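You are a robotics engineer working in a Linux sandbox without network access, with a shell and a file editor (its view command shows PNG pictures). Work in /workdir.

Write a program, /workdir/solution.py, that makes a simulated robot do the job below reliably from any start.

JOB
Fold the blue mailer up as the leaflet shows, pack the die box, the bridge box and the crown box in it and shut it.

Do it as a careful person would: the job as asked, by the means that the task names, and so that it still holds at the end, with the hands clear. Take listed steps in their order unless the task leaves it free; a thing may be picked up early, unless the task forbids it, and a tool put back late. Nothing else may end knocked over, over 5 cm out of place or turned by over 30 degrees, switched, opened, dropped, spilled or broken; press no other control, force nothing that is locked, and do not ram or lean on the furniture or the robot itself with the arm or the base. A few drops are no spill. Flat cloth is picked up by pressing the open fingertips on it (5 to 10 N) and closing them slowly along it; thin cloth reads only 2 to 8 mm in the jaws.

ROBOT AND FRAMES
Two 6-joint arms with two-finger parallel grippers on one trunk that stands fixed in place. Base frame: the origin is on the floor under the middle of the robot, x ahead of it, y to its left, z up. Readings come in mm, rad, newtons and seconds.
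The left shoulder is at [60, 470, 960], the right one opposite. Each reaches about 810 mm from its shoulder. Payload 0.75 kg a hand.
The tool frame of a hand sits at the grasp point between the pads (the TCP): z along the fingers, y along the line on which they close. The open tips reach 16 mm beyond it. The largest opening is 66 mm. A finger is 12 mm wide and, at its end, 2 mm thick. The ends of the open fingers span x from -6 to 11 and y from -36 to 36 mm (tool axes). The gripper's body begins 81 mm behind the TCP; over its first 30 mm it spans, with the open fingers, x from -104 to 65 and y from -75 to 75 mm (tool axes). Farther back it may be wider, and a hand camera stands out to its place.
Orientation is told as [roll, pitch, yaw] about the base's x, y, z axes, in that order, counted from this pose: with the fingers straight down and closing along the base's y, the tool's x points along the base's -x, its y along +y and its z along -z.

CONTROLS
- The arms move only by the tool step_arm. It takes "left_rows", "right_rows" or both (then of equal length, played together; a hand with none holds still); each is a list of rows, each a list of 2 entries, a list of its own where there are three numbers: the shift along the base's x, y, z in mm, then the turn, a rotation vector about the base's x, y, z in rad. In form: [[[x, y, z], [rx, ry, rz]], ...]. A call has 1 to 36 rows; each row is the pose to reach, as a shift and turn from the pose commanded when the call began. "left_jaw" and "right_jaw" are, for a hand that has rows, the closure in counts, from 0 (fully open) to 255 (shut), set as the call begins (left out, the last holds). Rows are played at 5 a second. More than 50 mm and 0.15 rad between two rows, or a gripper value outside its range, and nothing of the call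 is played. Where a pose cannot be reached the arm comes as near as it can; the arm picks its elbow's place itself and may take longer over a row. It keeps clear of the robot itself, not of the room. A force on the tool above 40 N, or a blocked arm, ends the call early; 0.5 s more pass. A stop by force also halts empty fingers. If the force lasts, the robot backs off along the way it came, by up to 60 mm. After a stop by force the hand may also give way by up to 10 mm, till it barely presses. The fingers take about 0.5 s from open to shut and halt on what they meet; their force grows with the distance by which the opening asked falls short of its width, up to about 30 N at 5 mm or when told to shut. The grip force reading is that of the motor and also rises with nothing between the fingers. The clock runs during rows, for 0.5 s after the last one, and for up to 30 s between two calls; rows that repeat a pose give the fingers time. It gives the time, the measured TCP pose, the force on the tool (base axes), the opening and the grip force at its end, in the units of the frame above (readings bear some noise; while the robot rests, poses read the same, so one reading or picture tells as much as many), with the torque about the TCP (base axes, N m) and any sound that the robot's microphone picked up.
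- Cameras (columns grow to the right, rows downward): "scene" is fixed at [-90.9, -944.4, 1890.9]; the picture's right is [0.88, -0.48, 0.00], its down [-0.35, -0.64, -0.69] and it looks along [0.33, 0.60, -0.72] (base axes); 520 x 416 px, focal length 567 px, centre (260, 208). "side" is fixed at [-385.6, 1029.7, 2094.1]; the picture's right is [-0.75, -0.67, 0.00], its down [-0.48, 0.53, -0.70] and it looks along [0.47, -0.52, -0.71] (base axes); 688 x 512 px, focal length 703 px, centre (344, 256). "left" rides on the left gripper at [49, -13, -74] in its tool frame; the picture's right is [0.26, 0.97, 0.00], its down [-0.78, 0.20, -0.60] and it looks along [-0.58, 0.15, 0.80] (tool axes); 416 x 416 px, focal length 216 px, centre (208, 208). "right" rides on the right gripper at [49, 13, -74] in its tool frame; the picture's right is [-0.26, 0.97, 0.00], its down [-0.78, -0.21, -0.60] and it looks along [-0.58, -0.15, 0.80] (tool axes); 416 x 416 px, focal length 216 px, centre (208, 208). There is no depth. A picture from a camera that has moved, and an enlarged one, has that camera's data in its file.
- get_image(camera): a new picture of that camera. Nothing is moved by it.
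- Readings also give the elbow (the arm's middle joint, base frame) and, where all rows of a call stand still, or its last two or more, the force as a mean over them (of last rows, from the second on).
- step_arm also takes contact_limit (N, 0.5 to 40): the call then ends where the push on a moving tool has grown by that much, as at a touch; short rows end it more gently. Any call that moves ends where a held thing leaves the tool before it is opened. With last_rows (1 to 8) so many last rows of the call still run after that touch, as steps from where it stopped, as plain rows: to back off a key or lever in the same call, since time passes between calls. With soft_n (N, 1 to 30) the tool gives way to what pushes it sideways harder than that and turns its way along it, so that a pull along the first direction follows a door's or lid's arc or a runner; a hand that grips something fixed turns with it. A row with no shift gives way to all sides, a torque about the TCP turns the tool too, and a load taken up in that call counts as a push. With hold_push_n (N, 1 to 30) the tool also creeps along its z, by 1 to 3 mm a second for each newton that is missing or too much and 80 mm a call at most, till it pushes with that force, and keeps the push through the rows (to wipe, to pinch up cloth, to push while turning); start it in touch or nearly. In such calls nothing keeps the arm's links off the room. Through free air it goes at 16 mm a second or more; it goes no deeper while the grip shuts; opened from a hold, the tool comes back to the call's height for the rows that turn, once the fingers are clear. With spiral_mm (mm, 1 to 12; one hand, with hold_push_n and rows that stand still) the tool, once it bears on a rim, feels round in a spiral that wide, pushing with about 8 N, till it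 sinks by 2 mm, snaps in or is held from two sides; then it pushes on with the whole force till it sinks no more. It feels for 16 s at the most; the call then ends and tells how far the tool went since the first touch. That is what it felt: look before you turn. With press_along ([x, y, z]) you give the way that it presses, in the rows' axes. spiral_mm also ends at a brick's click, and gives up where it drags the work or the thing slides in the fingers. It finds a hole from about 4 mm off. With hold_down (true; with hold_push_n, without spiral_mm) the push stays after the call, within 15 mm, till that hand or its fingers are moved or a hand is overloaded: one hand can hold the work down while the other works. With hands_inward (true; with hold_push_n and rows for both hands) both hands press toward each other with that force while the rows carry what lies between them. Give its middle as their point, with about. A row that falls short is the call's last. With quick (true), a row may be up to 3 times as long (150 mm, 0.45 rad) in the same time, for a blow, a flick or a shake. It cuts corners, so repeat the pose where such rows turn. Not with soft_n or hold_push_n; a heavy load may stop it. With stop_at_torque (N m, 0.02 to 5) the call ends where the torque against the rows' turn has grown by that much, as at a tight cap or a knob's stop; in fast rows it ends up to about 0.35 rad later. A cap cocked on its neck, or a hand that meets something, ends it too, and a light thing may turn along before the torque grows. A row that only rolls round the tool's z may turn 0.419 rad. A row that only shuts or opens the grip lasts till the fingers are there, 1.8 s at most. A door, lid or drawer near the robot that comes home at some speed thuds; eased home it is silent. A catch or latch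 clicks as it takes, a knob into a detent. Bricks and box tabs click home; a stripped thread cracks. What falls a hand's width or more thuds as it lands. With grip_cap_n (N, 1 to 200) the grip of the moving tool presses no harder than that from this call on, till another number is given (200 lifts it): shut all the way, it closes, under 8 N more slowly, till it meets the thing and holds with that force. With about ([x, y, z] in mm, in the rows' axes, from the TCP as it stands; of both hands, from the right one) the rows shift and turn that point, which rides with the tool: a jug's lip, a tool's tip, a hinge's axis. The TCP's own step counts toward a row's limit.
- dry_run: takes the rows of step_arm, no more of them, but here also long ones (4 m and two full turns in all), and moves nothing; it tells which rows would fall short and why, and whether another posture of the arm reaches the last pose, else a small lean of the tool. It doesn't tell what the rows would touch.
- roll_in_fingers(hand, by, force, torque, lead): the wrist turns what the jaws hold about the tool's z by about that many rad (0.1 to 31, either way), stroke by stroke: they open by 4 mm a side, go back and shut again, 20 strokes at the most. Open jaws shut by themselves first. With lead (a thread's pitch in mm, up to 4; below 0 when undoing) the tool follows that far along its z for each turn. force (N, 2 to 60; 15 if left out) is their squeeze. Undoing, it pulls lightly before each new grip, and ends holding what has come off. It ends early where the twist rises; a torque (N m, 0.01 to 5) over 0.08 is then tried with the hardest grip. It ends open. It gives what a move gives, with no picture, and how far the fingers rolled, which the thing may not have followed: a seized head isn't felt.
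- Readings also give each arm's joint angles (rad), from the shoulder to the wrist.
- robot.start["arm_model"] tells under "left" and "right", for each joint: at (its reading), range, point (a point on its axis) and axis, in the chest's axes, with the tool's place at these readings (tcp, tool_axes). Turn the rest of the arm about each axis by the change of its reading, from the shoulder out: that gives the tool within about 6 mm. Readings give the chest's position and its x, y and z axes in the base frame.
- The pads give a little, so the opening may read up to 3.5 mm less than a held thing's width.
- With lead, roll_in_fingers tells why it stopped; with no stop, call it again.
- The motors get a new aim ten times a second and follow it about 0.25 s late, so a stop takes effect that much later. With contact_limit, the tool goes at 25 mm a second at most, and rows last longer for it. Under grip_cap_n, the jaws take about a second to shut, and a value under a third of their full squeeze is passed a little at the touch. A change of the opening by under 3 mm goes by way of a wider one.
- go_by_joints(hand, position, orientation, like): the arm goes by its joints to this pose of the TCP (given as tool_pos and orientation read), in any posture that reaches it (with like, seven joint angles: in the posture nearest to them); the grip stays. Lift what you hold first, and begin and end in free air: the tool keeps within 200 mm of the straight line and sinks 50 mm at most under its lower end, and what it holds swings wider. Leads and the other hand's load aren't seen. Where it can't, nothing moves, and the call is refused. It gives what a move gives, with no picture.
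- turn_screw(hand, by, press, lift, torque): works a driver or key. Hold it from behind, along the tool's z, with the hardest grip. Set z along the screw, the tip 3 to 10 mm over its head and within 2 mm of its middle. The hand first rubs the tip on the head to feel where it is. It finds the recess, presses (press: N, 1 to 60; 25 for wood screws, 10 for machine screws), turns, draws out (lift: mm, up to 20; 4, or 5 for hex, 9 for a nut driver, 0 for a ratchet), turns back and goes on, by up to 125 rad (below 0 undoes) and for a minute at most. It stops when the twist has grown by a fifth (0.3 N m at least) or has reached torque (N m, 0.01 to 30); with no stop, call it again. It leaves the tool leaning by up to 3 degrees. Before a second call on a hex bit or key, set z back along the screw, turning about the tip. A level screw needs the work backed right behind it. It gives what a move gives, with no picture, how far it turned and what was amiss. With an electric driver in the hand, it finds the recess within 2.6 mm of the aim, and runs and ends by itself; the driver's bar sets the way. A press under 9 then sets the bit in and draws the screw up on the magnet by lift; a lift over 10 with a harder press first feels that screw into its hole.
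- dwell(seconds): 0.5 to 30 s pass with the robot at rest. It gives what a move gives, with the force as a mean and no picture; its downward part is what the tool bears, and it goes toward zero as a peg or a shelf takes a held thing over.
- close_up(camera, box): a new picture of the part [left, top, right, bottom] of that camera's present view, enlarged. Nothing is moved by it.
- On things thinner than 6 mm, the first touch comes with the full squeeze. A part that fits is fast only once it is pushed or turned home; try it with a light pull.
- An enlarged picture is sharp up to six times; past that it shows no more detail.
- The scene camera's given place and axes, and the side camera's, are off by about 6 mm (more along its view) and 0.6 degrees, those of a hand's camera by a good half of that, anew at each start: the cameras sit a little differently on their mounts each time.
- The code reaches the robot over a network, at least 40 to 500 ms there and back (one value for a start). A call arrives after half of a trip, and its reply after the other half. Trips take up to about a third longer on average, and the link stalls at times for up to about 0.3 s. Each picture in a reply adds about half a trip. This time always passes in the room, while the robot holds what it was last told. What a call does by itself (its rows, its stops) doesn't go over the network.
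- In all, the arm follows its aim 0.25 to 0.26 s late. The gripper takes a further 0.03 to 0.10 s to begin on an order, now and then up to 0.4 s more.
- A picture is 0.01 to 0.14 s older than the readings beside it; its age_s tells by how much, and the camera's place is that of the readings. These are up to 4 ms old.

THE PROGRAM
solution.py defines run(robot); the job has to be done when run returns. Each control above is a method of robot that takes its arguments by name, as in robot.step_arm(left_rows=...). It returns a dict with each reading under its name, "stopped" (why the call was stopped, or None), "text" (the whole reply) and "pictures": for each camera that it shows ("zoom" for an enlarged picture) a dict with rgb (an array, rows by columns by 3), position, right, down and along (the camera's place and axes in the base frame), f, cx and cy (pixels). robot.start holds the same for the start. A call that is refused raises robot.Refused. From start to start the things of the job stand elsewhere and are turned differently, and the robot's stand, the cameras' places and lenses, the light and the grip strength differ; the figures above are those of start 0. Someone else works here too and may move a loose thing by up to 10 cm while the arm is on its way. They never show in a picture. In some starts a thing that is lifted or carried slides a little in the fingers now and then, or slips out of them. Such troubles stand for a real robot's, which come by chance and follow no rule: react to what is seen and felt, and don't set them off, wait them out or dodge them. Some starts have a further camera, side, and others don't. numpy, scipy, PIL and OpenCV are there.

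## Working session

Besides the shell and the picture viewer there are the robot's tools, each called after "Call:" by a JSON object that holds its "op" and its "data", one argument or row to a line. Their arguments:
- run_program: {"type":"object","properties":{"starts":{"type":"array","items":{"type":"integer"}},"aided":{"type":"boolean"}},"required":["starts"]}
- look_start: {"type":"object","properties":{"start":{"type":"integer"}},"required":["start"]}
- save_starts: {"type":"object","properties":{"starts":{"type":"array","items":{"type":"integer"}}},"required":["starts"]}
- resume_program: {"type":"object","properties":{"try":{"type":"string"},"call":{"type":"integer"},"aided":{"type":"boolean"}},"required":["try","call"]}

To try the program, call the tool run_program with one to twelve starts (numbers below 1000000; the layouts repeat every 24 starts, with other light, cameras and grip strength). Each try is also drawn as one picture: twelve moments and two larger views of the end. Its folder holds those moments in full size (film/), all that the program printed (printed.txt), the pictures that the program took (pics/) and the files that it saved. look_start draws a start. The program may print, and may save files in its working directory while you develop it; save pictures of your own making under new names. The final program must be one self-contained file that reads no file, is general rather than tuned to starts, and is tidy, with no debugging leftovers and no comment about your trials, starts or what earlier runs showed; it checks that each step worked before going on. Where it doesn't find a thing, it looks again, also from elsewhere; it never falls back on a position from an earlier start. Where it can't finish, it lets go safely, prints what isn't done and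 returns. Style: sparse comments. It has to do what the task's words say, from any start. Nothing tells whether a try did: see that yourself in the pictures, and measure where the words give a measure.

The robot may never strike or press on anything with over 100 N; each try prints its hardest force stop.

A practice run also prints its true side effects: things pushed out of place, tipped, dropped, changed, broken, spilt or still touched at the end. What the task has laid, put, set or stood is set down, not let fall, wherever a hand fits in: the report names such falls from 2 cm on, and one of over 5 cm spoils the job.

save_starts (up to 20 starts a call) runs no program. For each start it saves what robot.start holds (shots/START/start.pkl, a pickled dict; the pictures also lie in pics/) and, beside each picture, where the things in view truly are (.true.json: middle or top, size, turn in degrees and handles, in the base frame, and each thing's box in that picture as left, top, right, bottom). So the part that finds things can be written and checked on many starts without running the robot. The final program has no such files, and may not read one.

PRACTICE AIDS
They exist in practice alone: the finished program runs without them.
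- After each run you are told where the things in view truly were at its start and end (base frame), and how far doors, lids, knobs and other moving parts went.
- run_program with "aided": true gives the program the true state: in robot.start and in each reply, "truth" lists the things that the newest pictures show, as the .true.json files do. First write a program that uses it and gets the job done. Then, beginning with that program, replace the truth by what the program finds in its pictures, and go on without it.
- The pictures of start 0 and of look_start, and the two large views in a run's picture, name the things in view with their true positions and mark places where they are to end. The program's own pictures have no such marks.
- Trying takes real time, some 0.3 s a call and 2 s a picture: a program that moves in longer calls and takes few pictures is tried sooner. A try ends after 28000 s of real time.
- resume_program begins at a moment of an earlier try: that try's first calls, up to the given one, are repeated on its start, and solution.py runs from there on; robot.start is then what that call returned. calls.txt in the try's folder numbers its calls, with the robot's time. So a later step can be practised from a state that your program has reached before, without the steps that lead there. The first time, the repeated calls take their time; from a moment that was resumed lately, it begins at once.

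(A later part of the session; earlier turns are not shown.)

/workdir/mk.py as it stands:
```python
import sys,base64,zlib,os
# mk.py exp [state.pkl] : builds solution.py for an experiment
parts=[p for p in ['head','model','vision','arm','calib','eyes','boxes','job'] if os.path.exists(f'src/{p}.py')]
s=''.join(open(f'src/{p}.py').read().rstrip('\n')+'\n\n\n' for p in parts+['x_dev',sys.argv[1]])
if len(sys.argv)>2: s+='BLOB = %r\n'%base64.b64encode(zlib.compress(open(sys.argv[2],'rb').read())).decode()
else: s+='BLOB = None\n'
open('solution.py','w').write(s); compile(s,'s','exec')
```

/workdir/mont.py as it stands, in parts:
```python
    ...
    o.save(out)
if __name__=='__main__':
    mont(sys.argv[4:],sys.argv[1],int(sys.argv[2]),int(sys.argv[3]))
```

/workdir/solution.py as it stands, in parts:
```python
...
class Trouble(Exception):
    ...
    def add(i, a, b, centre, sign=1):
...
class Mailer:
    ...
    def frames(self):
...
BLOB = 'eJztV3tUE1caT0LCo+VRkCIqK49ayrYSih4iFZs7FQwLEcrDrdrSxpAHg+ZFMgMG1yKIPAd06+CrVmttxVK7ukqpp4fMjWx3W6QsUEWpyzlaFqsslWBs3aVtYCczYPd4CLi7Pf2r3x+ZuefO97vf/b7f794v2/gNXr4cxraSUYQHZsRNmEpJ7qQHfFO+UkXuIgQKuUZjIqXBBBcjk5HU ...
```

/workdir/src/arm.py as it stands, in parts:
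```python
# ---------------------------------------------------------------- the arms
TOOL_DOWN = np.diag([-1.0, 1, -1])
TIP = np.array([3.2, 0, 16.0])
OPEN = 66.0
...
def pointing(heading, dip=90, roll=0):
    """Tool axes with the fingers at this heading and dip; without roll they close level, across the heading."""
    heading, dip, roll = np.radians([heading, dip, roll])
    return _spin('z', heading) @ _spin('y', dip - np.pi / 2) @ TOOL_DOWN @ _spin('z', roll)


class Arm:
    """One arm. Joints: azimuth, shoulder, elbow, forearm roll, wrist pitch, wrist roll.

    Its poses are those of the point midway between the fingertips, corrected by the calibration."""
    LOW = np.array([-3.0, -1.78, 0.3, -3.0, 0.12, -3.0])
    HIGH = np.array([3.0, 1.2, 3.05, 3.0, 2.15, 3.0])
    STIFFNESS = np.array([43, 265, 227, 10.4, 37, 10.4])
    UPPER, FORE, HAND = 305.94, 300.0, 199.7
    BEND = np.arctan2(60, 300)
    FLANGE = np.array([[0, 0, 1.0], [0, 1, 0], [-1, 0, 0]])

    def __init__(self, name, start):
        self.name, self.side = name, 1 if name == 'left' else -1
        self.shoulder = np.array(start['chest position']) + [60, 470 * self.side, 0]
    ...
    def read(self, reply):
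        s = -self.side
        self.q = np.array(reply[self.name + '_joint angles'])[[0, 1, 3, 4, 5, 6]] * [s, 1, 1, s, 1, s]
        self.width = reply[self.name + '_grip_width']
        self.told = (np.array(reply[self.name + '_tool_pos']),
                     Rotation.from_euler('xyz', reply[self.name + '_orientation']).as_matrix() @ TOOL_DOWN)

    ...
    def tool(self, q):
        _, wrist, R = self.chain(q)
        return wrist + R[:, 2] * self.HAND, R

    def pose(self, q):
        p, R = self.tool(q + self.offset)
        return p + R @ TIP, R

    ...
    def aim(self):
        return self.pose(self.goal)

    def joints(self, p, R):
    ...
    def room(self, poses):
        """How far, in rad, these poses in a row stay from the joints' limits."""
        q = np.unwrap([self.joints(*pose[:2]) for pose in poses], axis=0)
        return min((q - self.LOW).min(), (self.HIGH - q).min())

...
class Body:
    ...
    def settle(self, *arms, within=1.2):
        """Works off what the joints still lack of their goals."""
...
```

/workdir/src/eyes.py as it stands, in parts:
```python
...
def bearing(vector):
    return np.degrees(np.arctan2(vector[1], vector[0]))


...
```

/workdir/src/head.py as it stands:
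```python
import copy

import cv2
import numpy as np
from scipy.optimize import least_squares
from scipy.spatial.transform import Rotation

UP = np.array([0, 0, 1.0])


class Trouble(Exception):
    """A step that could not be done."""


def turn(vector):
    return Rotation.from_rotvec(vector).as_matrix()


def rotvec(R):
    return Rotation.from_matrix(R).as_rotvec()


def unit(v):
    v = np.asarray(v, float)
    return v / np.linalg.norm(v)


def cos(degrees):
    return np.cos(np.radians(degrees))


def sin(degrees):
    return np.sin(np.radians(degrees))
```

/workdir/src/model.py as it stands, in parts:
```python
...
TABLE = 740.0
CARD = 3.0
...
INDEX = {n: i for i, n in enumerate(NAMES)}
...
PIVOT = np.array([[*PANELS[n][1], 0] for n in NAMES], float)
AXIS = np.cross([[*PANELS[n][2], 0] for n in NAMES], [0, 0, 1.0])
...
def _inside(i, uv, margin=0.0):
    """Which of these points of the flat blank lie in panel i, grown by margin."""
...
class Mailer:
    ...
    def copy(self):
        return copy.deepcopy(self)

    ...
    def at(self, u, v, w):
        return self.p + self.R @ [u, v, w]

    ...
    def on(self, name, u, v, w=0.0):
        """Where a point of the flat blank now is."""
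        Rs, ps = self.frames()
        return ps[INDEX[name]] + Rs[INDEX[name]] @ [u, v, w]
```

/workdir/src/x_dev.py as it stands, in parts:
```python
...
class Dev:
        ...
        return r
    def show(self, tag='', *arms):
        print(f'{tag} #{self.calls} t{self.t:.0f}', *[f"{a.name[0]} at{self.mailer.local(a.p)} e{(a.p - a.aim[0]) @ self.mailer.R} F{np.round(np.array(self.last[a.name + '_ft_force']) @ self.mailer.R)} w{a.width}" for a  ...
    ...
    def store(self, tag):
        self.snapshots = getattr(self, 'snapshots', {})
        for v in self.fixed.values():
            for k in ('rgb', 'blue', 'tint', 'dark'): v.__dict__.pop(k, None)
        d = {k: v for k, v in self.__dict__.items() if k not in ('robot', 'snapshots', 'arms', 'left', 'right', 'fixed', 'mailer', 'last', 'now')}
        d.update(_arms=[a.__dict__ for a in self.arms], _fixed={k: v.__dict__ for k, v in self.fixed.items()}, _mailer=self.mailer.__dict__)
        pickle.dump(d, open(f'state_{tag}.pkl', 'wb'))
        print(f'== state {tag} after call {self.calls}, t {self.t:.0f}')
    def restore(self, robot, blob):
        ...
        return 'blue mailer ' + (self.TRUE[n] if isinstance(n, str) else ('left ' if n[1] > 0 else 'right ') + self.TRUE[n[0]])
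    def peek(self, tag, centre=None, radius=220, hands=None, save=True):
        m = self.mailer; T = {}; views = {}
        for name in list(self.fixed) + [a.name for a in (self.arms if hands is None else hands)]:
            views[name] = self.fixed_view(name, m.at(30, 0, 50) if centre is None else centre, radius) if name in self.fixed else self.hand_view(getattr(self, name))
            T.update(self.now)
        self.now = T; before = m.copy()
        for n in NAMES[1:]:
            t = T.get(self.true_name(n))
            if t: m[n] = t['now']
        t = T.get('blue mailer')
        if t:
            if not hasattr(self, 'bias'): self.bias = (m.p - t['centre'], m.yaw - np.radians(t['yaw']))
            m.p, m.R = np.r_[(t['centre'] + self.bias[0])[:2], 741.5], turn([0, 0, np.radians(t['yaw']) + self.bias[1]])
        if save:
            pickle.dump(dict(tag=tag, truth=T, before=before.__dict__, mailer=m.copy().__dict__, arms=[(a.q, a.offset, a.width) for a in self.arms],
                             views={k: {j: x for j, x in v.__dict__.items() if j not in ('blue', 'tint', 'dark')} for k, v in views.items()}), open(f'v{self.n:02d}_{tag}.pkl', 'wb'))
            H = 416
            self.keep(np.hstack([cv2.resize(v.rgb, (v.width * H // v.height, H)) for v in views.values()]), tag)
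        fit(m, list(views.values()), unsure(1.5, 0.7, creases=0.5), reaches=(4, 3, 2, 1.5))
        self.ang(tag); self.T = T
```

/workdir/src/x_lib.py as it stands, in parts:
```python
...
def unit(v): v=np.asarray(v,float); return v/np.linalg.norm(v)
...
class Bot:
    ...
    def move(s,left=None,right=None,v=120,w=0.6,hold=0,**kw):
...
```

```bash
cd /workdir
cat > src/job.py <<'E'
# ---------------------------------------------------------------- folding
def behind(p, R, push, width=OPEN):
    """The hand's pose that puts the end of the rear finger, as seen along push, at p."""
    return p + R[:, 1] * np.sign(R[:, 1] @ push) * (width / 2 + 1), R


def wrap(degrees):
    return (degrees + 180) % 360 - 180


class Folder(Watcher):
    def heading(self, degrees=0):
        return np.degrees(self.mailer.yaw) + degrees

    def other(self, arm):
        return self.right if arm is self.left else self.left

    def arc(self, name, u, v, degrees, w=0.0):
        """Where a point of the flat blank would be with that panel's crease at this angle."""
        m = self.mailer.copy()
        m[name] = degrees
        return m.on(name, u, v, w)

    def outward(self, name):
        return self.mailer.R @ np.cross(UP, AXIS[INDEX[name]])

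    def over(self, p, R, height):
        return np.r_[p[:2], max(p[2], TABLE + height)], R

    def travel(self, arm, p, R, height, **options):
        """Up to this height over the table, across, and down to the pose."""
        self.move({arm: [self.over(*arm.aim, height), self.over(p, R, height), (p, R)]}, **options)

    def facing(self, arm, points, heading, dip, rolls=(0,), swing=40):
        """Tool axes near this heading and dip with which the arm reaches all the points."""
        away = wrap(bearing(points[0] - arm.shoulder) - heading)
        for give in np.arange(0, 60, 2.5):
            aside = np.clip(away, -min(swing, 3 * give), min(swing, 3 * give))
            options = [pointing(heading + aside, max(dip - give, 38), roll) for roll in rolls]
            R = max(options, key=lambda R: arm.room([(p, R) for p in points]))
            if arm.room([(p, R) for p in points]) > 0.25:
                return R
        raise Trouble(f'the {arm.name} arm cannot reach {np.round(points[0])}')

    def hold(self, arm, p, force, dip=55, heading=None, height=40, width=30):
        """Presses both fingertips on p."""
        R = self.facing(arm, [p], bearing(p - arm.shoulder) if heading is None else heading, dip)
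        p = p + UP * 5 * np.hypot(*R[:2, 2])
        self.let_go(arm, rise=0)
        self.travel(arm, p + 8 * UP, R, height, jaws={arm: width})
        self.move({arm: [(p, R), (p, R, -force * UP)]}, speed=40)

    def let_go(self, arm, rise=30):
        p, R = arm.aim
        if arm.force.any() or rise:
            self.move({arm: [(p, R), (p + rise * UP, R)]})

    def lift_edge(self, arm, name, u, v, R, height=40):
        """Presses one fingertip against a flat panel's edge and carries that up by friction."""
        out, edge = self.outward(name), self.mailer.at(u, v, -CARD / 2)
        push = unit((self.other(arm).p - edge) * [1, 1, 0])
        self.travel(arm, *behind(edge + 7 * out + 8 * UP, R, -out), height, jaws={arm: OPEN})
        self.settle(arm)
        path = [(edge + 7 * out, -UP), (edge, 2 * push - UP), (edge, 7 * push - 2 * UP)]
        self.move({arm: [(*behind(p, R, -out), f) for p, f in path]}, speed=35)
        pushes = ((4, 7), (10, 7), (20, 7), (30, 6), (40, 5), (50, 4), (60, 3), (70, 2), (80, 0))
        path = [(self.arc(name, u, v, a), n * push) for a, n in pushes]
        path += [(path[-1][0] + 10 * out + 18 * UP, 0 * UP), (path[-1][0] + 55 * out + 10 * UP, 0 * UP)]
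        self.move({arm: [(*behind(p, R, -out), f) for p, f in path]}, speed=70)

    def sweep(self, arm, name, u, v, R, most, depth=14):
        """Pushes a raised panel over by its edge with one finger behind it, and lets it come back."""
        out, dip = self.outward(name), np.degrees(np.arcsin(-R[2, 2]))
        hinge = self.mailer.on(name, *np.where(AXIS[INDEX[name]][:2], (u, v), PIVOT[INDEX[name]][:2]))

        def tip(angle):
            edge = self.arc(name, u, v, angle, -2.5)
            return edge + depth * (R[:, 2] if angle < dip else unit(hinge - self.arc(name, u, v, angle)))

        start = max(18, self.mailer[name] - 15)
        self.travel(arm, *behind(tip(start) + 3 * out, R, -out), 60, jaws={arm: OPEN})
        path = [tip(a) for a in np.r_[np.linspace(start, most, 14), most, most, np.linspace(most, 75, 6)]]
        self.move({arm: [behind(p, R, -out) for p in path + [path[-1] + 35 * UP]]}, speed=80)
E
cat > src/e7.py <<'E'
class X(Dev, Folder): pass
def run(robot):
    b = X.__new__(X).restore(robot, BLOB)
    m = b.mailer; L, Rr = b.arms; b.peek('0', hands=[], save=False)
    b.hold(Rr, m.at(40, -60, 1.5), 22); b.show('hold', Rr)
    e = ('back_ear', 1)
    R = b.facing(L, [m.at(75, 137, 0), m.at(75, 0, 0)], b.heading(-90), 70, (90, -90))
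    b.lift_edge(L, e, 75, 137.3, R); b.peek('earlift')
    if m[e] > 18:
        b.sweep(L, e, 85, 137.3, R, 174); b.peek('earswept')
    R = b.facing(L, [m.at(-90, -65, 0)], b.heading(), 90, (90, -90))
    b.lift_edge(L, 'front', -121.5, -65, R, 70); b.peek('lifted')
    b.store('lifted')
    if m['front'] < 18: return
    b.hold(Rr, m.at(20, -185, 1.5), 12)
    b.sweep(L, 'front', -121.5, -30, R, 174); b.peek('rest')
    b.store('front')
E
python mk.py e7 runs/017_start22/state_cal.pkl
```

```text
(no output)
```

Call:
{"op": "resume_program", "data": {
  "try": "017_start22",
  "call": 24,
  "aided": true
}}

```text
start 22: the program crashed; ended at 54 s after 2 calls; force stops 0; side effects: none; picture: runs/022_start22/film.png
truly, at the start (base frame, mm): blue mailer middle [374.0, 163.0, 741.0], turned -80.0 degrees; die box middle [587.0, -188.0, 755.0], turned -87.0 degrees; blue mailer inside top [378.0, 164.0, 743.0], turned -80.0 degrees; bridge box middle [502.0, -183.0, 754.0], turned -94.0 degrees; crown box middle [422.0, -178.0, 754.0], turned -100.0 degrees; blue mailer front wall middle [286.0, 148.0, 741.0], turned to 0.0 degrees (shut 90.0, open 0.0); blue mailer right front ear middle [306.0, 40.0, 741.0], turned to -0.0 degrees (shut 90.0, open 0.0); blue mailer right outer wall middle [395.0, 44.0, 741.0], turned to -0.0 degrees (shut 90.0, open 0.0); blue mailer right wall top middle [401.0, 9.0, 741.0], turned to 0.0 degrees (shut 90.0, open 0.0); blue mailer back wall middle [461.0, 179.0, 741.0], turned to 0.0 degrees (shut 90.0, open 0.0); blue mailer left front ear middle [268.0, 256.0, 741.0], turned to -0.0 degrees (shut 90.0, open 0.0); blue mailer right back ear middle [479.0, 70.0, 741.0], turned to 0.0 degrees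 (shut 90.0, open 0.0); blue mailer left outer wall middle [353.0, 282.0, 741.0], turned to -0.0 degrees (shut 90.0, open 0.0); blue mailer right inner wall middle [407.0, -26.0, 741.0], turned to 0.0 degrees (shut 90.0, open 0.0); blue mailer left wall top middle [346.0, 318.0, 741.0], turned to 0.0 degrees (shut 90.0, open 0.0); blue mailer left back ear middle [441.0, 287.0, 741.0], turned to 0.0 degrees (shut 90.0, open 0.0)
truly, at the end (base frame, mm): blue mailer middle [374.0, 163.0, 741.0], turned -80.0 degrees; die box middle [587.0, -188.0, 755.0], turned -87.0 degrees; blue mailer inside top [378.0, 164.0, 743.0], turned -80.0 degrees; bridge box middle [502.0, -183.0, 754.0], turned -94.0 degrees; crown box middle [422.0, -178.0, 754.0], turned -100.0 degrees; folded teal shirt middle [479.0, 593.0, 769.0], turned -89.0 degrees; folded teal shirt middle [486.0, 596.0, 749.0], turned -91.0 degrees; blue mailer left inner wall middle [340.0, 353.0, 741.0], turned to 0.0 degrees (shut 90.0, open 0.0); blue mailer left wall top middle [346.0, 318.0, 741.0], turned to 0.0 degrees (shut 90.0, open 0.0); blue mailer left outer wall middle [353.0, 282.0, 741.0], turned to -0.0 degrees (shut 90.0, open 0.0); dispatch board middle [507.0, -183.0, 742.0], turned -93.0 degrees; blue mailer left back ear middle [441.0, 287.0, 741.0], turned to 0.0 degrees (shut 90.0, open 0.0); blue mailer left front ear middle [268.0, 256.0, 741.0], turned to -0.0 degrees (shut 90.0, open 0.0); blue mailer left lid wing middle [530.0, 293.0, 741.0], turned to 0.0 degrees (shut 90.0, open 0.0); blue mailer right inner wall middle [407.0, -26.0, 741.0], turned to 0.0 degrees (shut 90.0, open 0.0); blue mailer back wall middle [461.0, 179.0, 741.0], turned to 0.0 degrees (shut 90.0,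 open 0.0)
truly, parts that move: blue mailer front wall turns from 90 (shut) to 0 (open) degrees: 0 at the start, 0 to 0 on the way, 0 at the end; blue mailer right front ear turns from 90 (shut) to 0 (open) degrees: -0 at the start, -0 to -0 on the way, -0 at the end; blue mailer right outer wall turns from 90 (shut) to 0 (open) degrees: -0 at the start, -0 to -0 on the way, -0 at the end; blue mailer right wall top turns from 90 (shut) to 0 (open) degrees: 0 at the start, 0 to 0 on the way, 0 at the end; blue mailer back wall turns from 90 (shut) to 0 (open) degrees: 0 at the start, 0 to 0 on the way, 0 at the end; blue mailer left front ear turns from 90 (shut) to 0 (open) degrees: -0 at the start, -0 to -0 on the way, -0 at the end; blue mailer right back ear turns from 90 (shut) to 0 (open) degrees: 0 at the start, 0 to 0 on the way, 0 at the end; blue mailer left outer wall turns from 90 (shut) to 0 (open) degrees: -0 at the start, -0 to -0 on the way, -0 at the end
   0 [374.0, 163.0, 741.0] -80.0 0 
Traceback (most recent call last):
  File "solution.py", line 958, in run
    b.hold(Rr, m.at(40, -60, 1.5), 22); b.show('hold', Rr)
    ~~~~~~^^^^^^^^^^^^^^^^^^^^^^^^^^^^
  File "solution.py", line 843, in hold
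    R = self.facing(arm, [p], bearing(p - arm.shoulder) if heading is None else heading, dip)
  File "solution.py", line 839, in facing
    raise Trouble(f'the {arm.name} arm cannot reach {np.round(points[0])}')
<run_path>.Trouble: the right arm cannot reach [424. 110. 743.]
```

```bash
cd /workdir; python -c "
import pickle
s=pickle.load(open('shots/22/start.pkl','rb'))
am=s['arm_model']['left']
for j in (am['joints'] if 'joints' in am else am): print(j if not isinstance(j,dict) else {k:j[k] for k in j if k in('range','at','name')})
print([k for k in s])
"; cat runs/020_start22/printed.txt | cut -c1-200 | head -30
```

```text
at
range
point
axis
slides
tcp
tool_axes
['stopped', 'text', 't', 'left_tool_pos', 'left_orientation', 'left_ft_force', 'left_ft_torque', 'left_grip_width', 'left_grasp_force', 'left_joint angles', 'left_elbow', 'right_tool_pos', 'right_orientation', 'right_ft_force', 'right_ft_torque', 'right_grip_width', 'right_grasp_force', 'right_joint angles', 'right_elbow', 'chest position', 'chest axes', 'pictures', 'arm_model']
   0 [374.0, 163.0, 741.0] -80.0 0 
above #27 t59 l at[  1.4 204.6  27.5] e[ 1.4  0.7 -0.4] F[-4.  2.  5.] w66.0 r at[ -1.4 -58.6   9.8] e[-1.4  1.4 -0.2] F[-9. -8.  5.] w40.0
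down #28 t61 l at[ -0.1 199.9  22.2] e[-0.1 -4.   1.9] F[-6. -2. 12.] w64.9 r at[ -2.3 -58.9   5. ] e[-2.3  1.1  0. ] F[ 7.  6. 19.] w39.9
in #29 t63 l at[  2.5 194.8  21.2] e[ 2.5 -2.2  0.9] F[-2. 11.  5.] w66.1 r at[ -1.8 -59.9   5.7] e[-1.8  0.1  0.7] F[ 5.  5. 21.] w39.9
up #30 t66 l at[  2.1 145.3  87.2] e[2.1 2.9 0.3] F[-1.  4. -5.] w66.1 r at[ -2.5 -60.6   4.7] e[-2.5 -0.6 -0.3] F[ 6.  5. 21.] w39.9
   up [373.0, 161.0, 741.0] -80.0 0 liw=59 low=2 lwt=16
   rest [372.0, 158.0, 741.0] -80.0 0 liw=29 lwt=2
pinch #39 t76 l at[  0.9 197.3  24.7] e[ 0.9 -1.3  1.1] F[-5.  3. 10.] w4.4
   pinch [371.0, 158.0, 741.0] -80.0 0 liw=36
== state pinched after call 42, t 79
   unheld8 [369.0, 159.0, 743.0] -80.0 1 liw=34 low=3 lwt=5
{'name': 'blue mailer', 'centre': [369.0, 159.0, 743.0], 'size': [176.0, 113.0, 3.0], 'yaw': -80.0, 'tilt': 1, 'foot_top_z': [740.0, 746.0]}
   unheld16 [370.0, 157.0, 747.0] -80.0 2 liw=38 low=5 lwt=7 rbe=2 row=2
{'name': 'blue mailer', 'centre': [370.0, 157.0, 747.0], 'size': [176.0, 113.0, 3.0], 'yaw': -80.0, 'tilt': 2, 'foot_top_z': [741.0, 752.0]}
   unheld30 [371.0, 153.0, 753.0] -80.0 5 liw=44 low=7 lwt=9 rbe=2 row=3 rwt=1
{'name': 'blue mailer', 'centre': [371.0, 153.0, 753.0], 'size': [176.0, 113.0, 3.0], 'yaw': -80.0, 'tilt': 5, 'foot_top_z': [743.0, 762.0]}
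 #51 t87 l at[ -1.8 173.3  76.3] e[ 0.   0.5 -0.5] F[-1.  1. -6.] w1.9
   60 [375.0, 132.0, 763.0] -80.0 9 liw=60 low=11 lwt=14 rbe=2 row=4 rwt=2
   free [388.0, 96.0, 742.0] -79.0 0 liw=31 lwt=4 rbe=1
```

```bash
cd /workdir; python -c "
import pickle
s=pickle.load(open('shots/22/start.pkl','rb'))
am=s['arm_model']['left']; print(am['range'])
"
cat > mock.py <<'E'
# kinematic mock: python mock.py  -> runs solution.py with a perfect robot; reports limits, keep-outs, hand clearances
import numpy as np, pickle, sys, os, io, contextlib
src=open('solution.py').read(); G={'__name__':'sol'}; exec(compile(src,'solution.py','exec'),G)
from scipy.spatial.transform import Rotation
turn=G['turn']; TD=G['TOOL_DOWN']
def hand_points(w):
    P=[]
    for s in (1,-1):
        for z in (0,10,20,35,50,68):
            for x in (-1,0,1):
                for y in (w/2+.1*z, w/2+2.2+.43*z): P.append((x*(5+.345*z),s*y,-z))
    for y in np.linspace(-78,78,7):
        for x in (-22,22):
            for z in (97,127): P.append((x,y,-z))
    for y in (-20,20):
        for z in (82,110): P.append((62,y,-z))
        for z in (116,161):
            for x in (-58,-108): P.append((x,y,-z))
    for z in (160,200,240):
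        for x in (-30,30):
            for y in (-30,30): P.append((x,y,-z))
    return np.array(P,float)
class Mock:
    class Refused(Exception): pass
    def __init__(s): s.start=pickle.load(open('shots/22/start.pkl','rb')); s.t=0; s.b=None; s.cmd={}; s.w={'left':66,'right':66}; s.said=set()
    def warn(s,k,m):
        key=(k,s.b.calls)
        if key not in s.said: s.said.add(key); print('   MOCK call',s.b.calls+1,m)
    def q(s,arm,pose):
        return arm.joints(pose[0]+pose[1]@G['TIP'],pose[1])+arm.offset
    def check(s):
        pts={}
        for a in s.b.arms:
            q=s.q(a,s.cmd.get(a.name,a.sent)); p,R=a.pose(q); pts[a]=P=p+hand_points(s.w[a.name])@R.T
            if (q<a.LOW-.04).any() or (q>a.HIGH+.04).any(): s.warn('lim'+a.name,f'{a.name} joint limit {q.round(2)}')
            pr,Rr=a.tool(q); Pr=pr+(hand_points(66)+G['TIP'])@Rr.T
            if ((Pr[:,0]<205)&(Pr[:,2]<848)).any(): s.warn('plat'+a.name,f'{a.name} platform {p.round()}')
            n=len(hand_points(0))-(7*4+12+12)
            if P[n:,2].min()<742: s.warn('tab'+a.name,f'{a.name} body on table {P[n:,2].min():.0f}')
            m=s.b.mailer; Rs,ps=m.frames()
            for i,name in enumerate(G['NAMES']):
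                l=(P[n:]-ps[i])@Rs[i]
                if ((abs(l[:,2])<9)&G['_inside'](i,l[:,:2],5)).any(): s.warn('hit'+a.name+str(name),f'{a.name} body near {name}')
        d=np.linalg.norm(pts[s.b.left][:,None]-pts[s.b.right],axis=2).min()
        if d<35: s.warn('hands',f'hands {d:.0f} apart')
    def reply(s):
        r={'stopped':None,'text':'','t':s.t}
        for a in s.b.arms:
            q=s.q(a,s.cmd.get(a.name,a.sent)) if s.raw.get(a.name) else a.goal; k=-a.side; p,R=a.tool(q)
            r.update({a.name+'_joint angles':np.insert(q*[k,1,1,k,1,k],2,0),a.name+'_grip_width':s.w[a.name],a.name+'_tool_pos':p,a.name+'_orientation':Rotation.from_matrix(R@TD).as_euler('xyz'),a.name+'_ft_force':np.zeros(3),a.name+'_grasp_force':0})
        return r
    def step_arm(s,**k):
        s.raw={}; base={a.name:a.sent for a in s.b.arms}
        for n in s.w:
            if n+'_jaw' in k: s.w[n]=float(np.interp(k[n+'_jaw'],[0,40,80,160,200,240,255],[66,56,45,25,14,4,0]))
        for i in range(max(len(k.get(n+'_rows',[])) for n in s.w)):
            for n in s.w:
                if n+'_rows' in k: d,r=k[n+'_rows'][i]; s.cmd[n]=(base[n][0]+d,turn(r)@base[n][1])
            s.check(); s.t+=.2
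        s.t+=.8; return s.reply()
    def go_by_joints(s,hand,position,orientation,like):
        s.cmd[hand]=(np.array(position),Rotation.from_euler('xyz',orientation).as_matrix()@TD); s.raw={hand:1}; s.t+=3; return s.reply()
    def dwell(s,seconds): s.raw={}; s.t+=seconds; return s.reply()
robot=Mock()
restore=G['Dev'].restore
def r2(self,rb,blob):
    restore(self,rb,blob); robot.b=self; robot.w={a.name:a.width for a in self.arms}; return self
G['Dev'].restore=r2
def peek(self,tag,*a,expect=None,**k):
    for n,v in (expect or {}).items(): self.mailer[n]=v
    print('  peek',tag,'t',round(robot.t))
G['Dev'].peek=peek; G['Dev'].store=lambda *a:None; G['Dev'].snap=lambda *a,**k:None
G['run'](robot)
E
python - <<'E'
import re
s=open('/workdir/src/x_dev.py').read()
s=s.replace("hands=None, save=True):","hands=None, save=True, expect=None):")
open('/workdir/src/x_dev.py','w').write(s)
s=open('/workdir/src/arm.py').read()
s=s.replace("LOW = np.array([-3.0, -1.78, 0.3, -3.0, 0.12, -3.0])","LOW = np.array([-3.0, -1.7, 0.55, -2.95, 0.25, -2.95])").replace("HIGH = np.array([3.0, 1.2, 3.05, 3.0, 2.15, 3.0])","HIGH = np.array([3.0, 1.2, 3.0, 2.95, 2.1, 2.95])")
open('/workdir/src/arm.py','w').write(s)
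s=open('/workdir/src/job.py').read()
s=s.replace("points]) > 0.25","points]) > 0")
open('/workdir/src/job.py','w').write(s)
s=open('/workdir/src/e7.py').read()
s=s.replace("peek('earlift')","peek('earlift', expect={e: 35})").replace("peek('earswept')","peek('earswept', expect={e: 92})").replace("peek('lifted')","peek('lifted', expect={'front': 35})")
open('/workdir/src/e7.py','w').write(s)
E
python mk.py e7 runs/017_start22/state_cal.pkl; python mock.py
```

```text
[[-3.05433, 3.05433], [-1.81514, 1.22173], [0.0, 0.0], [0.03491, 3.10669], [-3.05433, 3.05433], [-1.8326, 2.19911], [-3.05433, 3.05433]]
  peek 0 t 0
   MOCK call 26 right body near ('front_ear', -1)
   MOCK call 26 right body near ('outer', -1)
   MOCK call 26 right body near ('top', -1)
   MOCK call 26 right body near ('inner', -1)
hold #26 t7 r at[ 40.  -60.    4.4] e[0. 0. 0.] F[0. 0. 0.] w30.0
   MOCK call 27 right body near ('front_ear', -1)
   MOCK call 27 right body near ('outer', -1)
   MOCK call 27 right body near ('top', -1)
   MOCK call 27 right body near ('inner', -1)
   MOCK call 28 right body near ('front_ear', -1)
   MOCK call 28 right body near ('outer', -1)
   MOCK call 28 right body near ('top', -1)
   MOCK call 28 right body near ('inner', -1)
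   MOCK call 29 right body near ('front_ear', -1)
   MOCK call 29 right body near ('outer', -1)
   MOCK call 29 right body near ('top', -1)
   MOCK call 29 right body near ('inner', -1)
  peek earlift t 17
   MOCK call 30 right body near ('front_ear', -1)
   MOCK call 30 right body near ('outer', -1)
   MOCK call 30 right body near ('top', -1)
   MOCK call 30 right body near ('inner', -1)
   MOCK call 31 right body near ('front_ear', -1)
   MOCK call 31 right body near ('outer', -1)
   MOCK call 31 right body near ('top', -1)
   MOCK call 31 right body near ('inner', -1)
   MOCK call 31 hands 35 apart
  peek earswept t 24
   MOCK call 32 right body near ('front_ear', -1)
   MOCK call 32 right body near ('outer', -1)
   MOCK call 32 right body near ('top', -1)
   MOCK call 32 right body near ('inner', -1)
   MOCK call 32 hands 34 apart
   MOCK call 33 right body near ('front_ear', -1)
   MOCK call 33 right body near ('outer', -1)
   MOCK call 33 right body near ('top', -1)
   MOCK call 33 right body near ('inner', -1)
   MOCK call 33 hands 2 apart
   MOCK call 34 right body near ('front_ear', -1)
   MOCK call 34 right body near ('outer', -1)
   MOCK call 34 right body near ('top', -1)
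   MOCK call 34 right body near ('inner', -1)
   MOCK call 34 hands 7 apart
  peek lifted t 34Traceback (most recent call last):
  File "/workdir/mock.py", line 73, in <module>
    G['run'](robot)
    ~~~~~~~~^^^^^^^
  File "solution.py", line 968, in run
    b.hold(Rr, m.at(20, -185, 1.5), 12)
    ~~~~~~^^^^^^^^^^^^^^^^^^^^^^^^^^^^^
  File "solution.py", line 843, in hold
    R = self.facing(arm, [p], bearing(p - arm.shoulder) if heading is None else heading, dip)
  File "solution.py", line 839, in facing
    raise Trouble(f'the {arm.name} arm cannot reach {np.round(points[0])}')
sol.Trouble: the right arm cannot reach [426. -18. 743.]
```

```bash
cd /workdir; python - <<'E'
s=open('/workdir/src/arm.py').read()
s=s.replace('''class Arm:
''','''# Points on the hand's body, from the fingertips: fingers' roots, slide rail, both cameras, wrist.
BODY = np.array([(x, y, z) for xs, ys, zs in (((-28, 28), (-55, 0, 55), (-68,)),
                                              ((-22, 22), np.linspace(-78, 78, 5), (-97, -127)),
                                              ((62,), (-20, 20), (-82, -110)),
                                              ((-58, -108), (-20, 20), (-116, -161)),
                                              ((-30, 30), (-30, 30), (-170, -220)))
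                 for x in xs for y in ys for z in zs], float)


class Arm:
''',1)
open('/workdir/src/arm.py','w').write(s)
s=open('/workdir/src/job.py').read()
a=s.index("    def facing("); b=s.index("    def hold(")
s=s[:a]+'''    def clear(self, arm, poses):
        """Are these poses in reach, with the hand's body off the table, the robot and the card?"""
        if arm.room(poses) < 0:
            return False
        body = np.concatenate([p + BODY @ R.T for p, R in poses])
        p, R = self.other(arm).aim
        if cdist(body, np.vstack([p + BODY @ R.T, p - 30 * R[:, 2]])).min() < 35 or body[:, 2].min() < TABLE + 8:
            return False
        if ((body[:, 0] < 205) & (body[:, 2] < 848)).any():
            return False
        for i, (R, p) in enumerate(zip(*self.mailer.frames())):
            local = (body - p) @ R
            if ((np.abs(local[:, 2]) < 6) & _inside(i, local[:, :2], 6)).any():
                return False
        return True

    def facing(self, arm, path, heading, dip, rolls=(0,), swing=30, dips=(38, 90)):
        """The tool axes nearest to this heading and dip for which the poses path(axes) are clear."""
        options = [(abs(aside) / 3 + abs(d - dip), pointing(heading + aside, d, roll))
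                   for aside in np.arange(-swing, swing + 1, 15) for roll in rolls
                   for d in np.arange(dip - 60, dip + 60, 4) if dips[0] <= d <= dips[1]]
        now = arm.aim[1]
        for _, R in sorted(options, key=lambda option: option[0] + np.linalg.norm(rotvec(option[1] @ now.T))):
            if self.clear(arm, path(R)):
                return R
        raise Trouble(f'the {arm.name} arm cannot get to {np.round(path(now)[0][0])}')

'''+s[b:]
s=s.replace("R = self.facing(arm, [p], bearing","R = self.facing(arm, lambda R: [(p, R)], bearing")
s=s.replace('''def lift_edge(self, arm, name, u, v, R, height=40):''','''def pusher(self, arm, name, u, v, dip, angles):
        """Tool axes for pushing a panel by this point through these angles."""
        push = -self.outward(name)
        points = [self.arc(name, u, v, a) for a in angles]
        return self.facing(arm, lambda R: [behind(p, R, push) for p in points], bearing(push), dip, (90, -90))

    def lift_edge(self, arm, name, u, v, dip, height=40):''')
s=s.replace("        push = unit((self.other(arm).p","        R = self.pusher(arm, name, u, v, dip, (0, 40, 80))\n        push = unit((self.other(arm).p")
s=s.replace("def sweep(self, arm, name, u, v, R, most, depth=14):","def sweep(self, arm, name, u, v, dip, most, depth=14):")
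s=s.replace("        out, dip = self.outward(name)","        R = self.pusher(arm, name, u, v, dip, (20, 90, most))\n        out, dip = self.outward(name)")
open('/workdir/src/job.py','w').write(s)
s=open('/workdir/src/head.py').read()
s=s.replace("from scipy.spatial.transform","from scipy.spatial.distance import cdist\nfrom scipy.spatial.transform")
open('/workdir/src/head.py','w').write(s)
s=open('/workdir/src/x_dev.py').read()
s=s.replace("    def show(self","""    def facing(self, arm, *a, **k):
        R = super().facing(arm, *a, **k)
        print(f'     {arm.name} head {bearing(R[:, 2] if R[2, 2] > -.999 else R[:, 0]) - self.heading():.0f} dip {np.degrees(np.arcsin(-R[2, 2])):.0f} x{R[:, 0] @ self.mailer.R}')
        return R
    def show(self""")
open('/workdir/src/x_dev.py','w').write(s)
E
cat > src/e7.py <<'E'
class X(Dev, Folder): pass
def run(robot):
    b = X.__new__(X).restore(robot, BLOB)
    m = b.mailer; L, Rr = b.arms; b.peek('0', hands=[], save=False)
    b.hold(Rr, m.at(40, -60, 1.5), 22); b.show('hold', Rr)
    e = ('back_ear', 1)
    b.lift_edge(L, e, 75, 137.3, 70); b.peek('earlift', expect={e: 35})
    if m[e] > 18:
        b.sweep(L, e, 85, 137.3, 70, 174); b.peek('earswept', expect={e: 92})
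    b.lift_edge(L, 'front', -121.5, -25, 90, 70); b.peek('lifted', expect={'front': 35})
    b.store('lifted')
    if m['front'] < 18: return
    b.hold(Rr, m.at(20, -185, 1.5), 12)
    b.sweep(L, 'front', -121.5, -25, 90, 174); b.peek('rest')
    b.store('front')
E
sed -i 's/abs(l\[:,2\])<9)/abs(l[:,2])<5)/; s/if d<35/if d<22/' mock.py
python mk.py e7 runs/017_start22/state_cal.pkl; python mock.py
```

```text
  peek 0 t 0
     right head 48 dip 55 x[-0.5 -0.6 -0.6]
   MOCK call 26 right body near ('front_ear', -1)
   MOCK call 26 right body near ('outer', -1)
   MOCK call 26 right body near ('top', -1)
   MOCK call 26 right body near ('inner', -1)
hold #26 t7 r at[ 40.  -60.    4.4] e[0. 0. 0.] F[0. 0. 0.] w30.0
     left head -90 dip 70 x[-1.  0.  0.]
   MOCK call 27 right body near ('front_ear', -1)
   MOCK call 27 right body near ('outer', -1)
   MOCK call 27 right body near ('top', -1)
   MOCK call 27 right body near ('inner', -1)
   MOCK call 28 right body near ('front_ear', -1)
   MOCK call 28 right body near ('outer', -1)
   MOCK call 28 right body near ('top', -1)
   MOCK call 28 right body near ('inner', -1)
   MOCK call 29 right body near ('front_ear', -1)
   MOCK call 29 right body near ('outer', -1)
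   MOCK call 29 right body near ('top', -1)
   MOCK call 29 right body near ('inner', -1)
  peek earlift t 17
     left head -60 dip 70 x[-0.9 -0.5  0. ]
   MOCK call 30 right body near ('front_ear', -1)
   MOCK call 30 right body near ('outer', -1)
   MOCK call 30 right body near ('top', -1)
   MOCK call 30 right body near ('inner', -1)
   MOCK call 31 right body near ('front_ear', -1)
   MOCK call 31 right body near ('outer', -1)
   MOCK call 31 right body near ('top', -1)
   MOCK call 31 right body near ('inner', -1)
  peek earswept t 25Traceback (most recent call last):
  File "/workdir/mock.py", line 73, in <module>
    G['run'](robot)
    ~~~~~~~~^^^^^^^
  File "solution.py", line 1001, in run
    b.lift_edge(L, 'front', -121.5, -25, 90, 70); b.peek('lifted', expect={'front': 35})
    ~~~~~~~~~~~^^^^^^^^^^^^^^^^^^^^^^^^^^^^^^^^^
  File "solution.py", line 889, in lift_edge
    R = self.pusher(arm, name, u, v, dip, (0, 40, 80))
  File "solution.py", line 884, in pusher
    return self.facing(arm, lambda R: [behind(p, R, push) for p in points], bearing(push), dip, (90, -90))
           ~~~~~~~~~~~^^^^^^^^^^^^^^^^^^^^^^^^^^^^^^^^^^^^^^^^^^^^^^^^^^^^^^^^^^^^^^^^^^^^^^^^^^^^^^^^^^^^
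  File "solution.py", line 932, in facing
    R = super().facing(arm, *a, **k)
  File "solution.py", line 865, in facing
    raise Trouble(f'the {arm.name} arm cannot get to {np.round(path(now)[0][0])}')
sol.Trouble: the left arm cannot get to [280.  91. 753.]
```

```bash
cd /workdir; cat > src/job.py <<'E'
# ---------------------------------------------------------------- reaching
def behind(p, R, push, width=OPEN):
    """The hand's pose that puts the end of the rear finger, as seen along push, at p."""
    return p + R[:, 1] * np.sign(R[:, 1] @ push) * (width / 2 + 1), R


def sole(R):
    """How far a fingertip's lowest corner lies under its middle."""
    return (5 * abs(R[2, 0]) + 1.1 * abs(R[2, 1])) * UP


def leaning(push, back=(0,), aside=(0,)):
    """Tool axes that close along push, with their rank: leaning back and to the left by these angles, best first."""
    level = np.cross(UP, push)
    return [(abs(a - back[0]) + abs(b - aside[0]), turn(-np.radians(a) * level) @ turn(-np.radians(b) * push)
             @ pointing(bearing(push), 90, roll)) for a in back for b in aside for roll in (90, -90)]


ANY_SIDE = (0, 10, -10, 20, -20, 30, -30, 38, -38)


class Reacher(Watcher):
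    def other(self, arm):
        return self.right if arm is self.left else self.left

    def clear(self, arm, poses):
        """Are these poses in reach, with the hand's body off the table, the robot and the card?"""
        if arm.room(poses) < 0:
            return False
        body = np.concatenate([p + BODY @ R.T for p, R in poses])
        p, R = self.other(arm).aim
        if cdist(body, np.vstack([p + BODY @ R.T, p - 30 * R[:, 2]])).min() < 35 or body[:, 2].min() < TABLE + 8:
            return False
        if ((body[:, 0] < 205) & (body[:, 2] < 848)).any():
            return False
        for i, (R, p) in enumerate(zip(*self.mailer.frames())):
            local = (body - p) @ R
            if ((np.abs(local[:, 2]) < 6) & _inside(i, local[:, :2], 6)).any():
                return False
        return True

    def facing(self, arm, path, options):
        """The best-ranked tool axes for which the poses path(axes) are clear."""
        now = arm.aim[1]
        for _, R in sorted(options, key=lambda option: option[0] + np.linalg.norm(rotvec(option[1] @ now.T))):
            if self.clear(arm, path(R)):
                return R
        raise Trouble(f'the {arm.name} arm cannot get to {np.round(path(now)[0][0])}')

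    def over(self, p, R, height):
        return np.r_[p[:2], max(p[2], TABLE + height)], R

    def travel(self, arm, p, R, height, **options):
        """Up to this height over the table, across, and down to the pose."""
        self.move({arm: [self.over(*arm.aim, height), self.over(p, R, height), (p, R)]}, **options)

    def hold(self, arm, p, force, work, height=40):
        """Presses the shut fingers on p, leaving room over the points where the other hand will work."""
        column = np.concatenate([np.array(work) + z * UP for z in (60, 110, 160)])
        options = []
        for aside in (-30, -15, 0, 15, 30):
            for dip in range(40, 80, 5):
                for roll in range(-135, 136, 45):
                    R = pointing(bearing(p - arm.shoulder) + aside, dip, roll)
                    room = min(cdist(p + BODY @ R.T, column).min(), 150)
                    options.append((abs(aside) / 3 + abs(dip - 55) - room, R))
        R = self.facing(arm, lambda R: [(p, R)], options)
        p = p + sole(R)
        self.let_go(arm, rise=0)
        self.travel(arm, p + 8 * UP, R, height, jaws={arm: 0})
        self.move({arm: [(p, R), (p, R, -force * UP)]}, speed=40)

    def let_go(self, arm, rise=30):
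        p, R = arm.aim
        if arm.force.any() or rise:
            self.move({arm: [(p, R), (p + rise * UP, R)]})


# ---------------------------------------------------------------- folding
class Folder(Reacher):
    def heading(self, degrees=0):
        return np.degrees(self.mailer.yaw) + degrees

    def arc(self, name, u, v, degrees, w=0.0):
        """Where a point of the flat blank would be with that panel's crease at this angle."""
        m = self.mailer.copy()
        m[name] = degrees
        return m.on(name, u, v, w)

    def outward(self, name):
        return self.mailer.R @ np.cross(UP, AXIS[INDEX[name]])

    def pusher(self, arm, name, u, v, back, angles):
        """Tool axes for pushing a panel by this point through these angles."""
        push = -self.outward(name)
        points = [self.arc(name, u, v, a) for a in angles]
        return self.facing(arm, lambda R: [behind(p, R, push) for p in points], leaning(push, back, ANY_SIDE))

    def lift_edge(self, arm, name, u, v, back, height=40):
        """Presses one fingertip against a flat panel's edge and carries that up by friction."""
        R = self.pusher(arm, name, u, v, back, (0, 40, 80))
        out, edge = self.outward(name), self.mailer.at(u, v, -CARD / 2) + sole(R)
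        push = unit((self.other(arm).p - edge) * [1, 1, 0])
        self.travel(arm, *behind(edge + 7 * out + 8 * UP, R, -out), height, jaws={arm: OPEN})
        self.settle(arm)
        path = [(edge + 7 * out, -UP), (edge, 2 * push - UP), (edge, 7 * push - 2 * UP)]
        self.move({arm: [(*behind(p, R, -out), f) for p, f in path]}, speed=35)
        pushes = ((4, 7), (10, 7), (20, 7), (30, 6), (40, 5), (50, 4), (60, 3), (70, 2), (80, 0))
        path = [(self.arc(name, u, v, a) + sole(R), n * push) for a, n in pushes]
        path += [(path[-1][0] + 10 * out + 18 * UP, 0 * UP), (path[-1][0] + 30 * out + 18 * UP, 0 * UP)]
        self.move({arm: [(*behind(p, R, -out), f) for p, f in path]}, speed=70)

    def sweep(self, arm, name, u, v, back, most, depth=14):
        """Pushes a raised panel over by its edge with one finger behind it, and lets it come back."""
        R = self.pusher(arm, name, u, v, back, (20, 90, most))
        out = self.outward(name)
        hinge = self.mailer.on(name, *np.where(AXIS[INDEX[name]][:2], (u, v), PIVOT[INDEX[name]][:2]))
        along = unit(R[:, 2] - np.cross(UP, out) * (R[:, 2] @ np.cross(UP, out)))

        def tip(angle):
            inward = unit(hinge - self.arc(name, u, v, angle))
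            under = along @ out > inward @ out
            return self.arc(name, u, v, angle, -2.5) + depth * (along if under else inward) + sole(R)

        start = max(18, self.mailer[name] - 15)
        self.travel(arm, *behind(tip(start) + 3 * out, R, -out), 70, jaws={arm: OPEN})
        path = [tip(a) for a in np.r_[np.linspace(start, most, 14), most, most, np.linspace(most, 75, 6)]]
        self.move({arm: [behind(p, R, -out) for p in path + [path[-1] + 35 * UP]]}, speed=80)
E
python - <<'E'
s=open('/workdir/src/x_dev.py').read()
a=s.index("        print(f'     {arm.name} head"); b=s.index("\n",a)
s=s[:a]+"        print(f'     {arm.name} z{np.round(R[:, 2] @ self.mailer.R, 2).tolist()} x{R[:, 0] @ self.mailer.R}')"+s[b:]
open('/workdir/src/x_dev.py','w').write(s)
s=open('/workdir/mock.py').read()
s=s.replace("q=s.q(a,s.cmd.get(a.name,a.sent)); p,R=a.pose(q); pts","q=a.goal if a.force.any() else s.q(a,s.cmd.get(a.name,a.sent)); p,R=a.pose(q); pts")
open('/workdir/mock.py','w').write(s)
E
cat > src/e7.py <<'E'
class X(Dev, Folder): pass
def run(robot):
    b = X.__new__(X).restore(robot, BLOB)
    m = b.mailer; L, Rr = b.arms; b.peek('0', hands=[], save=False)
    b.hold(Rr, m.at(40, -60, 1.5), 22, [m.at(85, 0, 0), m.at(-30, -10, 0)]); b.show('hold', Rr)
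    e = ('back_ear', 1)
    b.lift_edge(L, e, 75, 137.3, (20, 30, 10)); b.peek('earlift', expect={e: 35})
    if m[e] > 18:
        b.sweep(L, e, 85, 137.3, (20, 30, 10), 174); b.peek('earswept', expect={e: 92})
    b.lift_edge(L, 'front', -121.5, -25, (0,), 70); b.peek('lifted', expect={'front': 35})
    b.store('lifted')
    if m['front'] < 18: return
    b.hold(Rr, m.at(20, -185, 1.5), 12, [m.at(0, -25, 0)])
    b.sweep(L, 'front', -121.5, -25, (0,), 174); b.peek('rest')
    b.store('front')
E
python mk.py e7 runs/017_start22/state_cal.pkl; python mock.py
```

```text
  peek 0 t 0
     right z[0.26, 0.51, -0.82] x[ 0.9 -0.5  0. ]
hold #26 t8 r at[ 40.  -60.    2.1] e[0. 0. 0.] F[0. 0. 0.] w0.0
     left z[-0.0, -0.34, -0.94] x[-1.  0.  0.]
  peek earlift t 17
     left z[-0.0, -0.5, -0.87] x[-1.  0.  0.]
  peek earswept t 24Traceback (most recent call last):
  File "/workdir/mock.py", line 73, in <module>
    G['run'](robot)
    ~~~~~~~~^^^^^^^
  File "solution.py", line 1022, in run
    b.lift_edge(L, 'front', -121.5, -25, (0,), 70); b.peek('lifted', expect={'front': 35})
    ~~~~~~~~~~~^^^^^^^^^^^^^^^^^^^^^^^^^^^^^^^^^^^
  File "solution.py", line 907, in lift_edge
    R = self.pusher(arm, name, u, v, back, (0, 40, 80))
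  File "solution.py", line 903, in pusher
    return self.facing(arm, lambda R: [behind(p, R, push) for p in points], leaning(push, back, ANY_SIDE))
           ~~~~~~~~~~~^^^^^^^^^^^^^^^^^^^^^^^^^^^^^^^^^^^^^^^^^^^^^^^^^^^^^^^^^^^^^^^^^^^^^^^^^^^^^^^^^^^^
  File "solution.py", line 953, in facing
    R = super().facing(arm, *a, **k)
  File "solution.py", line 854, in facing
    raise Trouble(f'the {arm.name} arm cannot get to {np.round(path(now)[0][0])}')
sol.Trouble: the left arm cannot get to [264.  87. 758.]
```

```bash
cd /workdir; python - <<'E'
s=open('/workdir/src/x_dev.py').read()
s=s.replace("        R = super().facing(arm, *a, **k)\n","""        try: R = super().facing(arm, *a, **k)
        except Trouble:
            for c, R in sorted(a[1], key=lambda o: o[0])[:10]:
                poses = a[0](R); body = np.concatenate([p + BODY @ R.T for p, R in poses]); p, Ro = self.other(arm).aim
                print(f'      z{R[:, 2] @ self.mailer.R} x{R[:, 0] @ self.mailer.R} room {arm.room(poses):.2f} hands {cdist(body, p + BODY @ Ro.T).min():.0f} low {body[:, 2].min():.0f} plat {np.min(body[body[:, 2] < 848, 0], initial=999):.0f}')
            raise
""")
open('/workdir/src/x_dev.py','w').write(s)
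E
python mk.py e7 runs/017_start22/state_cal.pkl; python mock.py 2>&1 | grep -v '^  File\|^    [a-z~^G]'
```

```text
  peek 0 t 0
     right z[0.26, 0.51, -0.82] x[ 0.9 -0.5  0. ]
hold #26 t8 r at[ 40.  -60.    2.1] e[0. 0. 0.] F[0. 0. 0.] w0.0
     left z[-0.0, -0.34, -0.94] x[-1.  0.  0.]
  peek earlift t 17
     left z[-0.0, -0.5, -0.87] x[-1.  0.  0.]
  peek earswept t 24
      z[-0. -0. -1.] x[-0.  1. -0.] room 0.52 hands 7 low 809 plat 212
      z[-0. -0. -1.] x[-0. -1.  0.] room 0.35 hands 7 low 809 plat 212
      z[-0.  -0.2 -1. ] x[-0.   1.  -0.2] room 0.28 hands 10 low 804 plat 210
      z[-0.  -0.2 -1. ] x[-0.  -1.   0.2] room 0.27 hands 10 low 804 plat 210
      z[-0.   0.2 -1. ] x[-0.   1.   0.2] room 0.52 hands 6 low 804 plat 215
      z[-0.   0.2 -1. ] x[-0.  -1.  -0.2] room 0.26 hands 9 low 804 plat 215
      z[-0.  -0.3 -0.9] x[-0.   0.9 -0.3] room 0.07 hands 19 low 796 plat 207
      z[-0.  -0.3 -0.9] x[-0.  -0.9  0.3] room 0.06 hands 16 low 796 plat 207
      z[-0.   0.3 -0.9] x[-0.   0.9  0.3] room 0.41 hands 9 low 796 plat 218
      z[-0.   0.3 -0.9] x[-0.  -0.9 -0.3] room 0.22 hands 9 low 796 plat 218
Traceback (most recent call last):
sol.Trouble: the left arm cannot get to [264.  87. 758.]
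```

```bash
cd /workdir; cat > src/e7.py <<'E'
class X(Dev, Folder): pass
def run(robot):
    b = X.__new__(X).restore(robot, BLOB)
    m = b.mailer; L, Rr = b.arms; b.peek('0', hands=[], save=False)
    b.hold(Rr, m.at(48, -146, 1.5), 22, [m.at(85, -20, 0), m.at(-10, -70, 0), m.at(-40, -120, -40)]); b.show('hold', Rr)
    e = ('back_ear', 1)
    b.lift_edge(L, e, 75, 137.3, (20, 30, 10)); b.peek('earlift', expect={e: 35})
    if m[e] > 18:
        b.sweep(L, e, 85, 137.3, (20, 30, 10), 174); b.peek('earswept', expect={e: 92})
    b.lift_edge(L, 'front', -121.5, -60, (0,), 70); b.peek('lifted', expect={'front': 35})
    b.store('lifted')
    if m['front'] < 18: return
    b.sweep(L, 'front', -121.5, -45, (0,), 174); b.peek('rest')
    b.store('front')
E
python mk.py e7 runs/017_start22/state_cal.pkl; python mock.py 2>&1 | grep -v '^  File\|^    [a-z~^G]'
```

```text
  peek 0 t 0
     right z[0.17, 0.55, -0.82] x[ 1.  -0.3  0. ]
hold #26 t7 r at[  48.  -146.     2.1] e[0. 0. 0.] F[0. 0. 0.] w0.0
     left z[-0.0, -0.34, -0.94] x[-1.  0.  0.]
  peek earlift t 17
     left z[-0.0, -0.34, -0.94] x[-1.  0.  0.]
  peek earswept t 24
     left z[-0.0, -0.0, -1.0] x[-0. -1.  0.]
  peek lifted t 34
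     left z[-0.0, -0.17, -0.98] x[-0.  -1.   0.2]
  peek rest t 43
```

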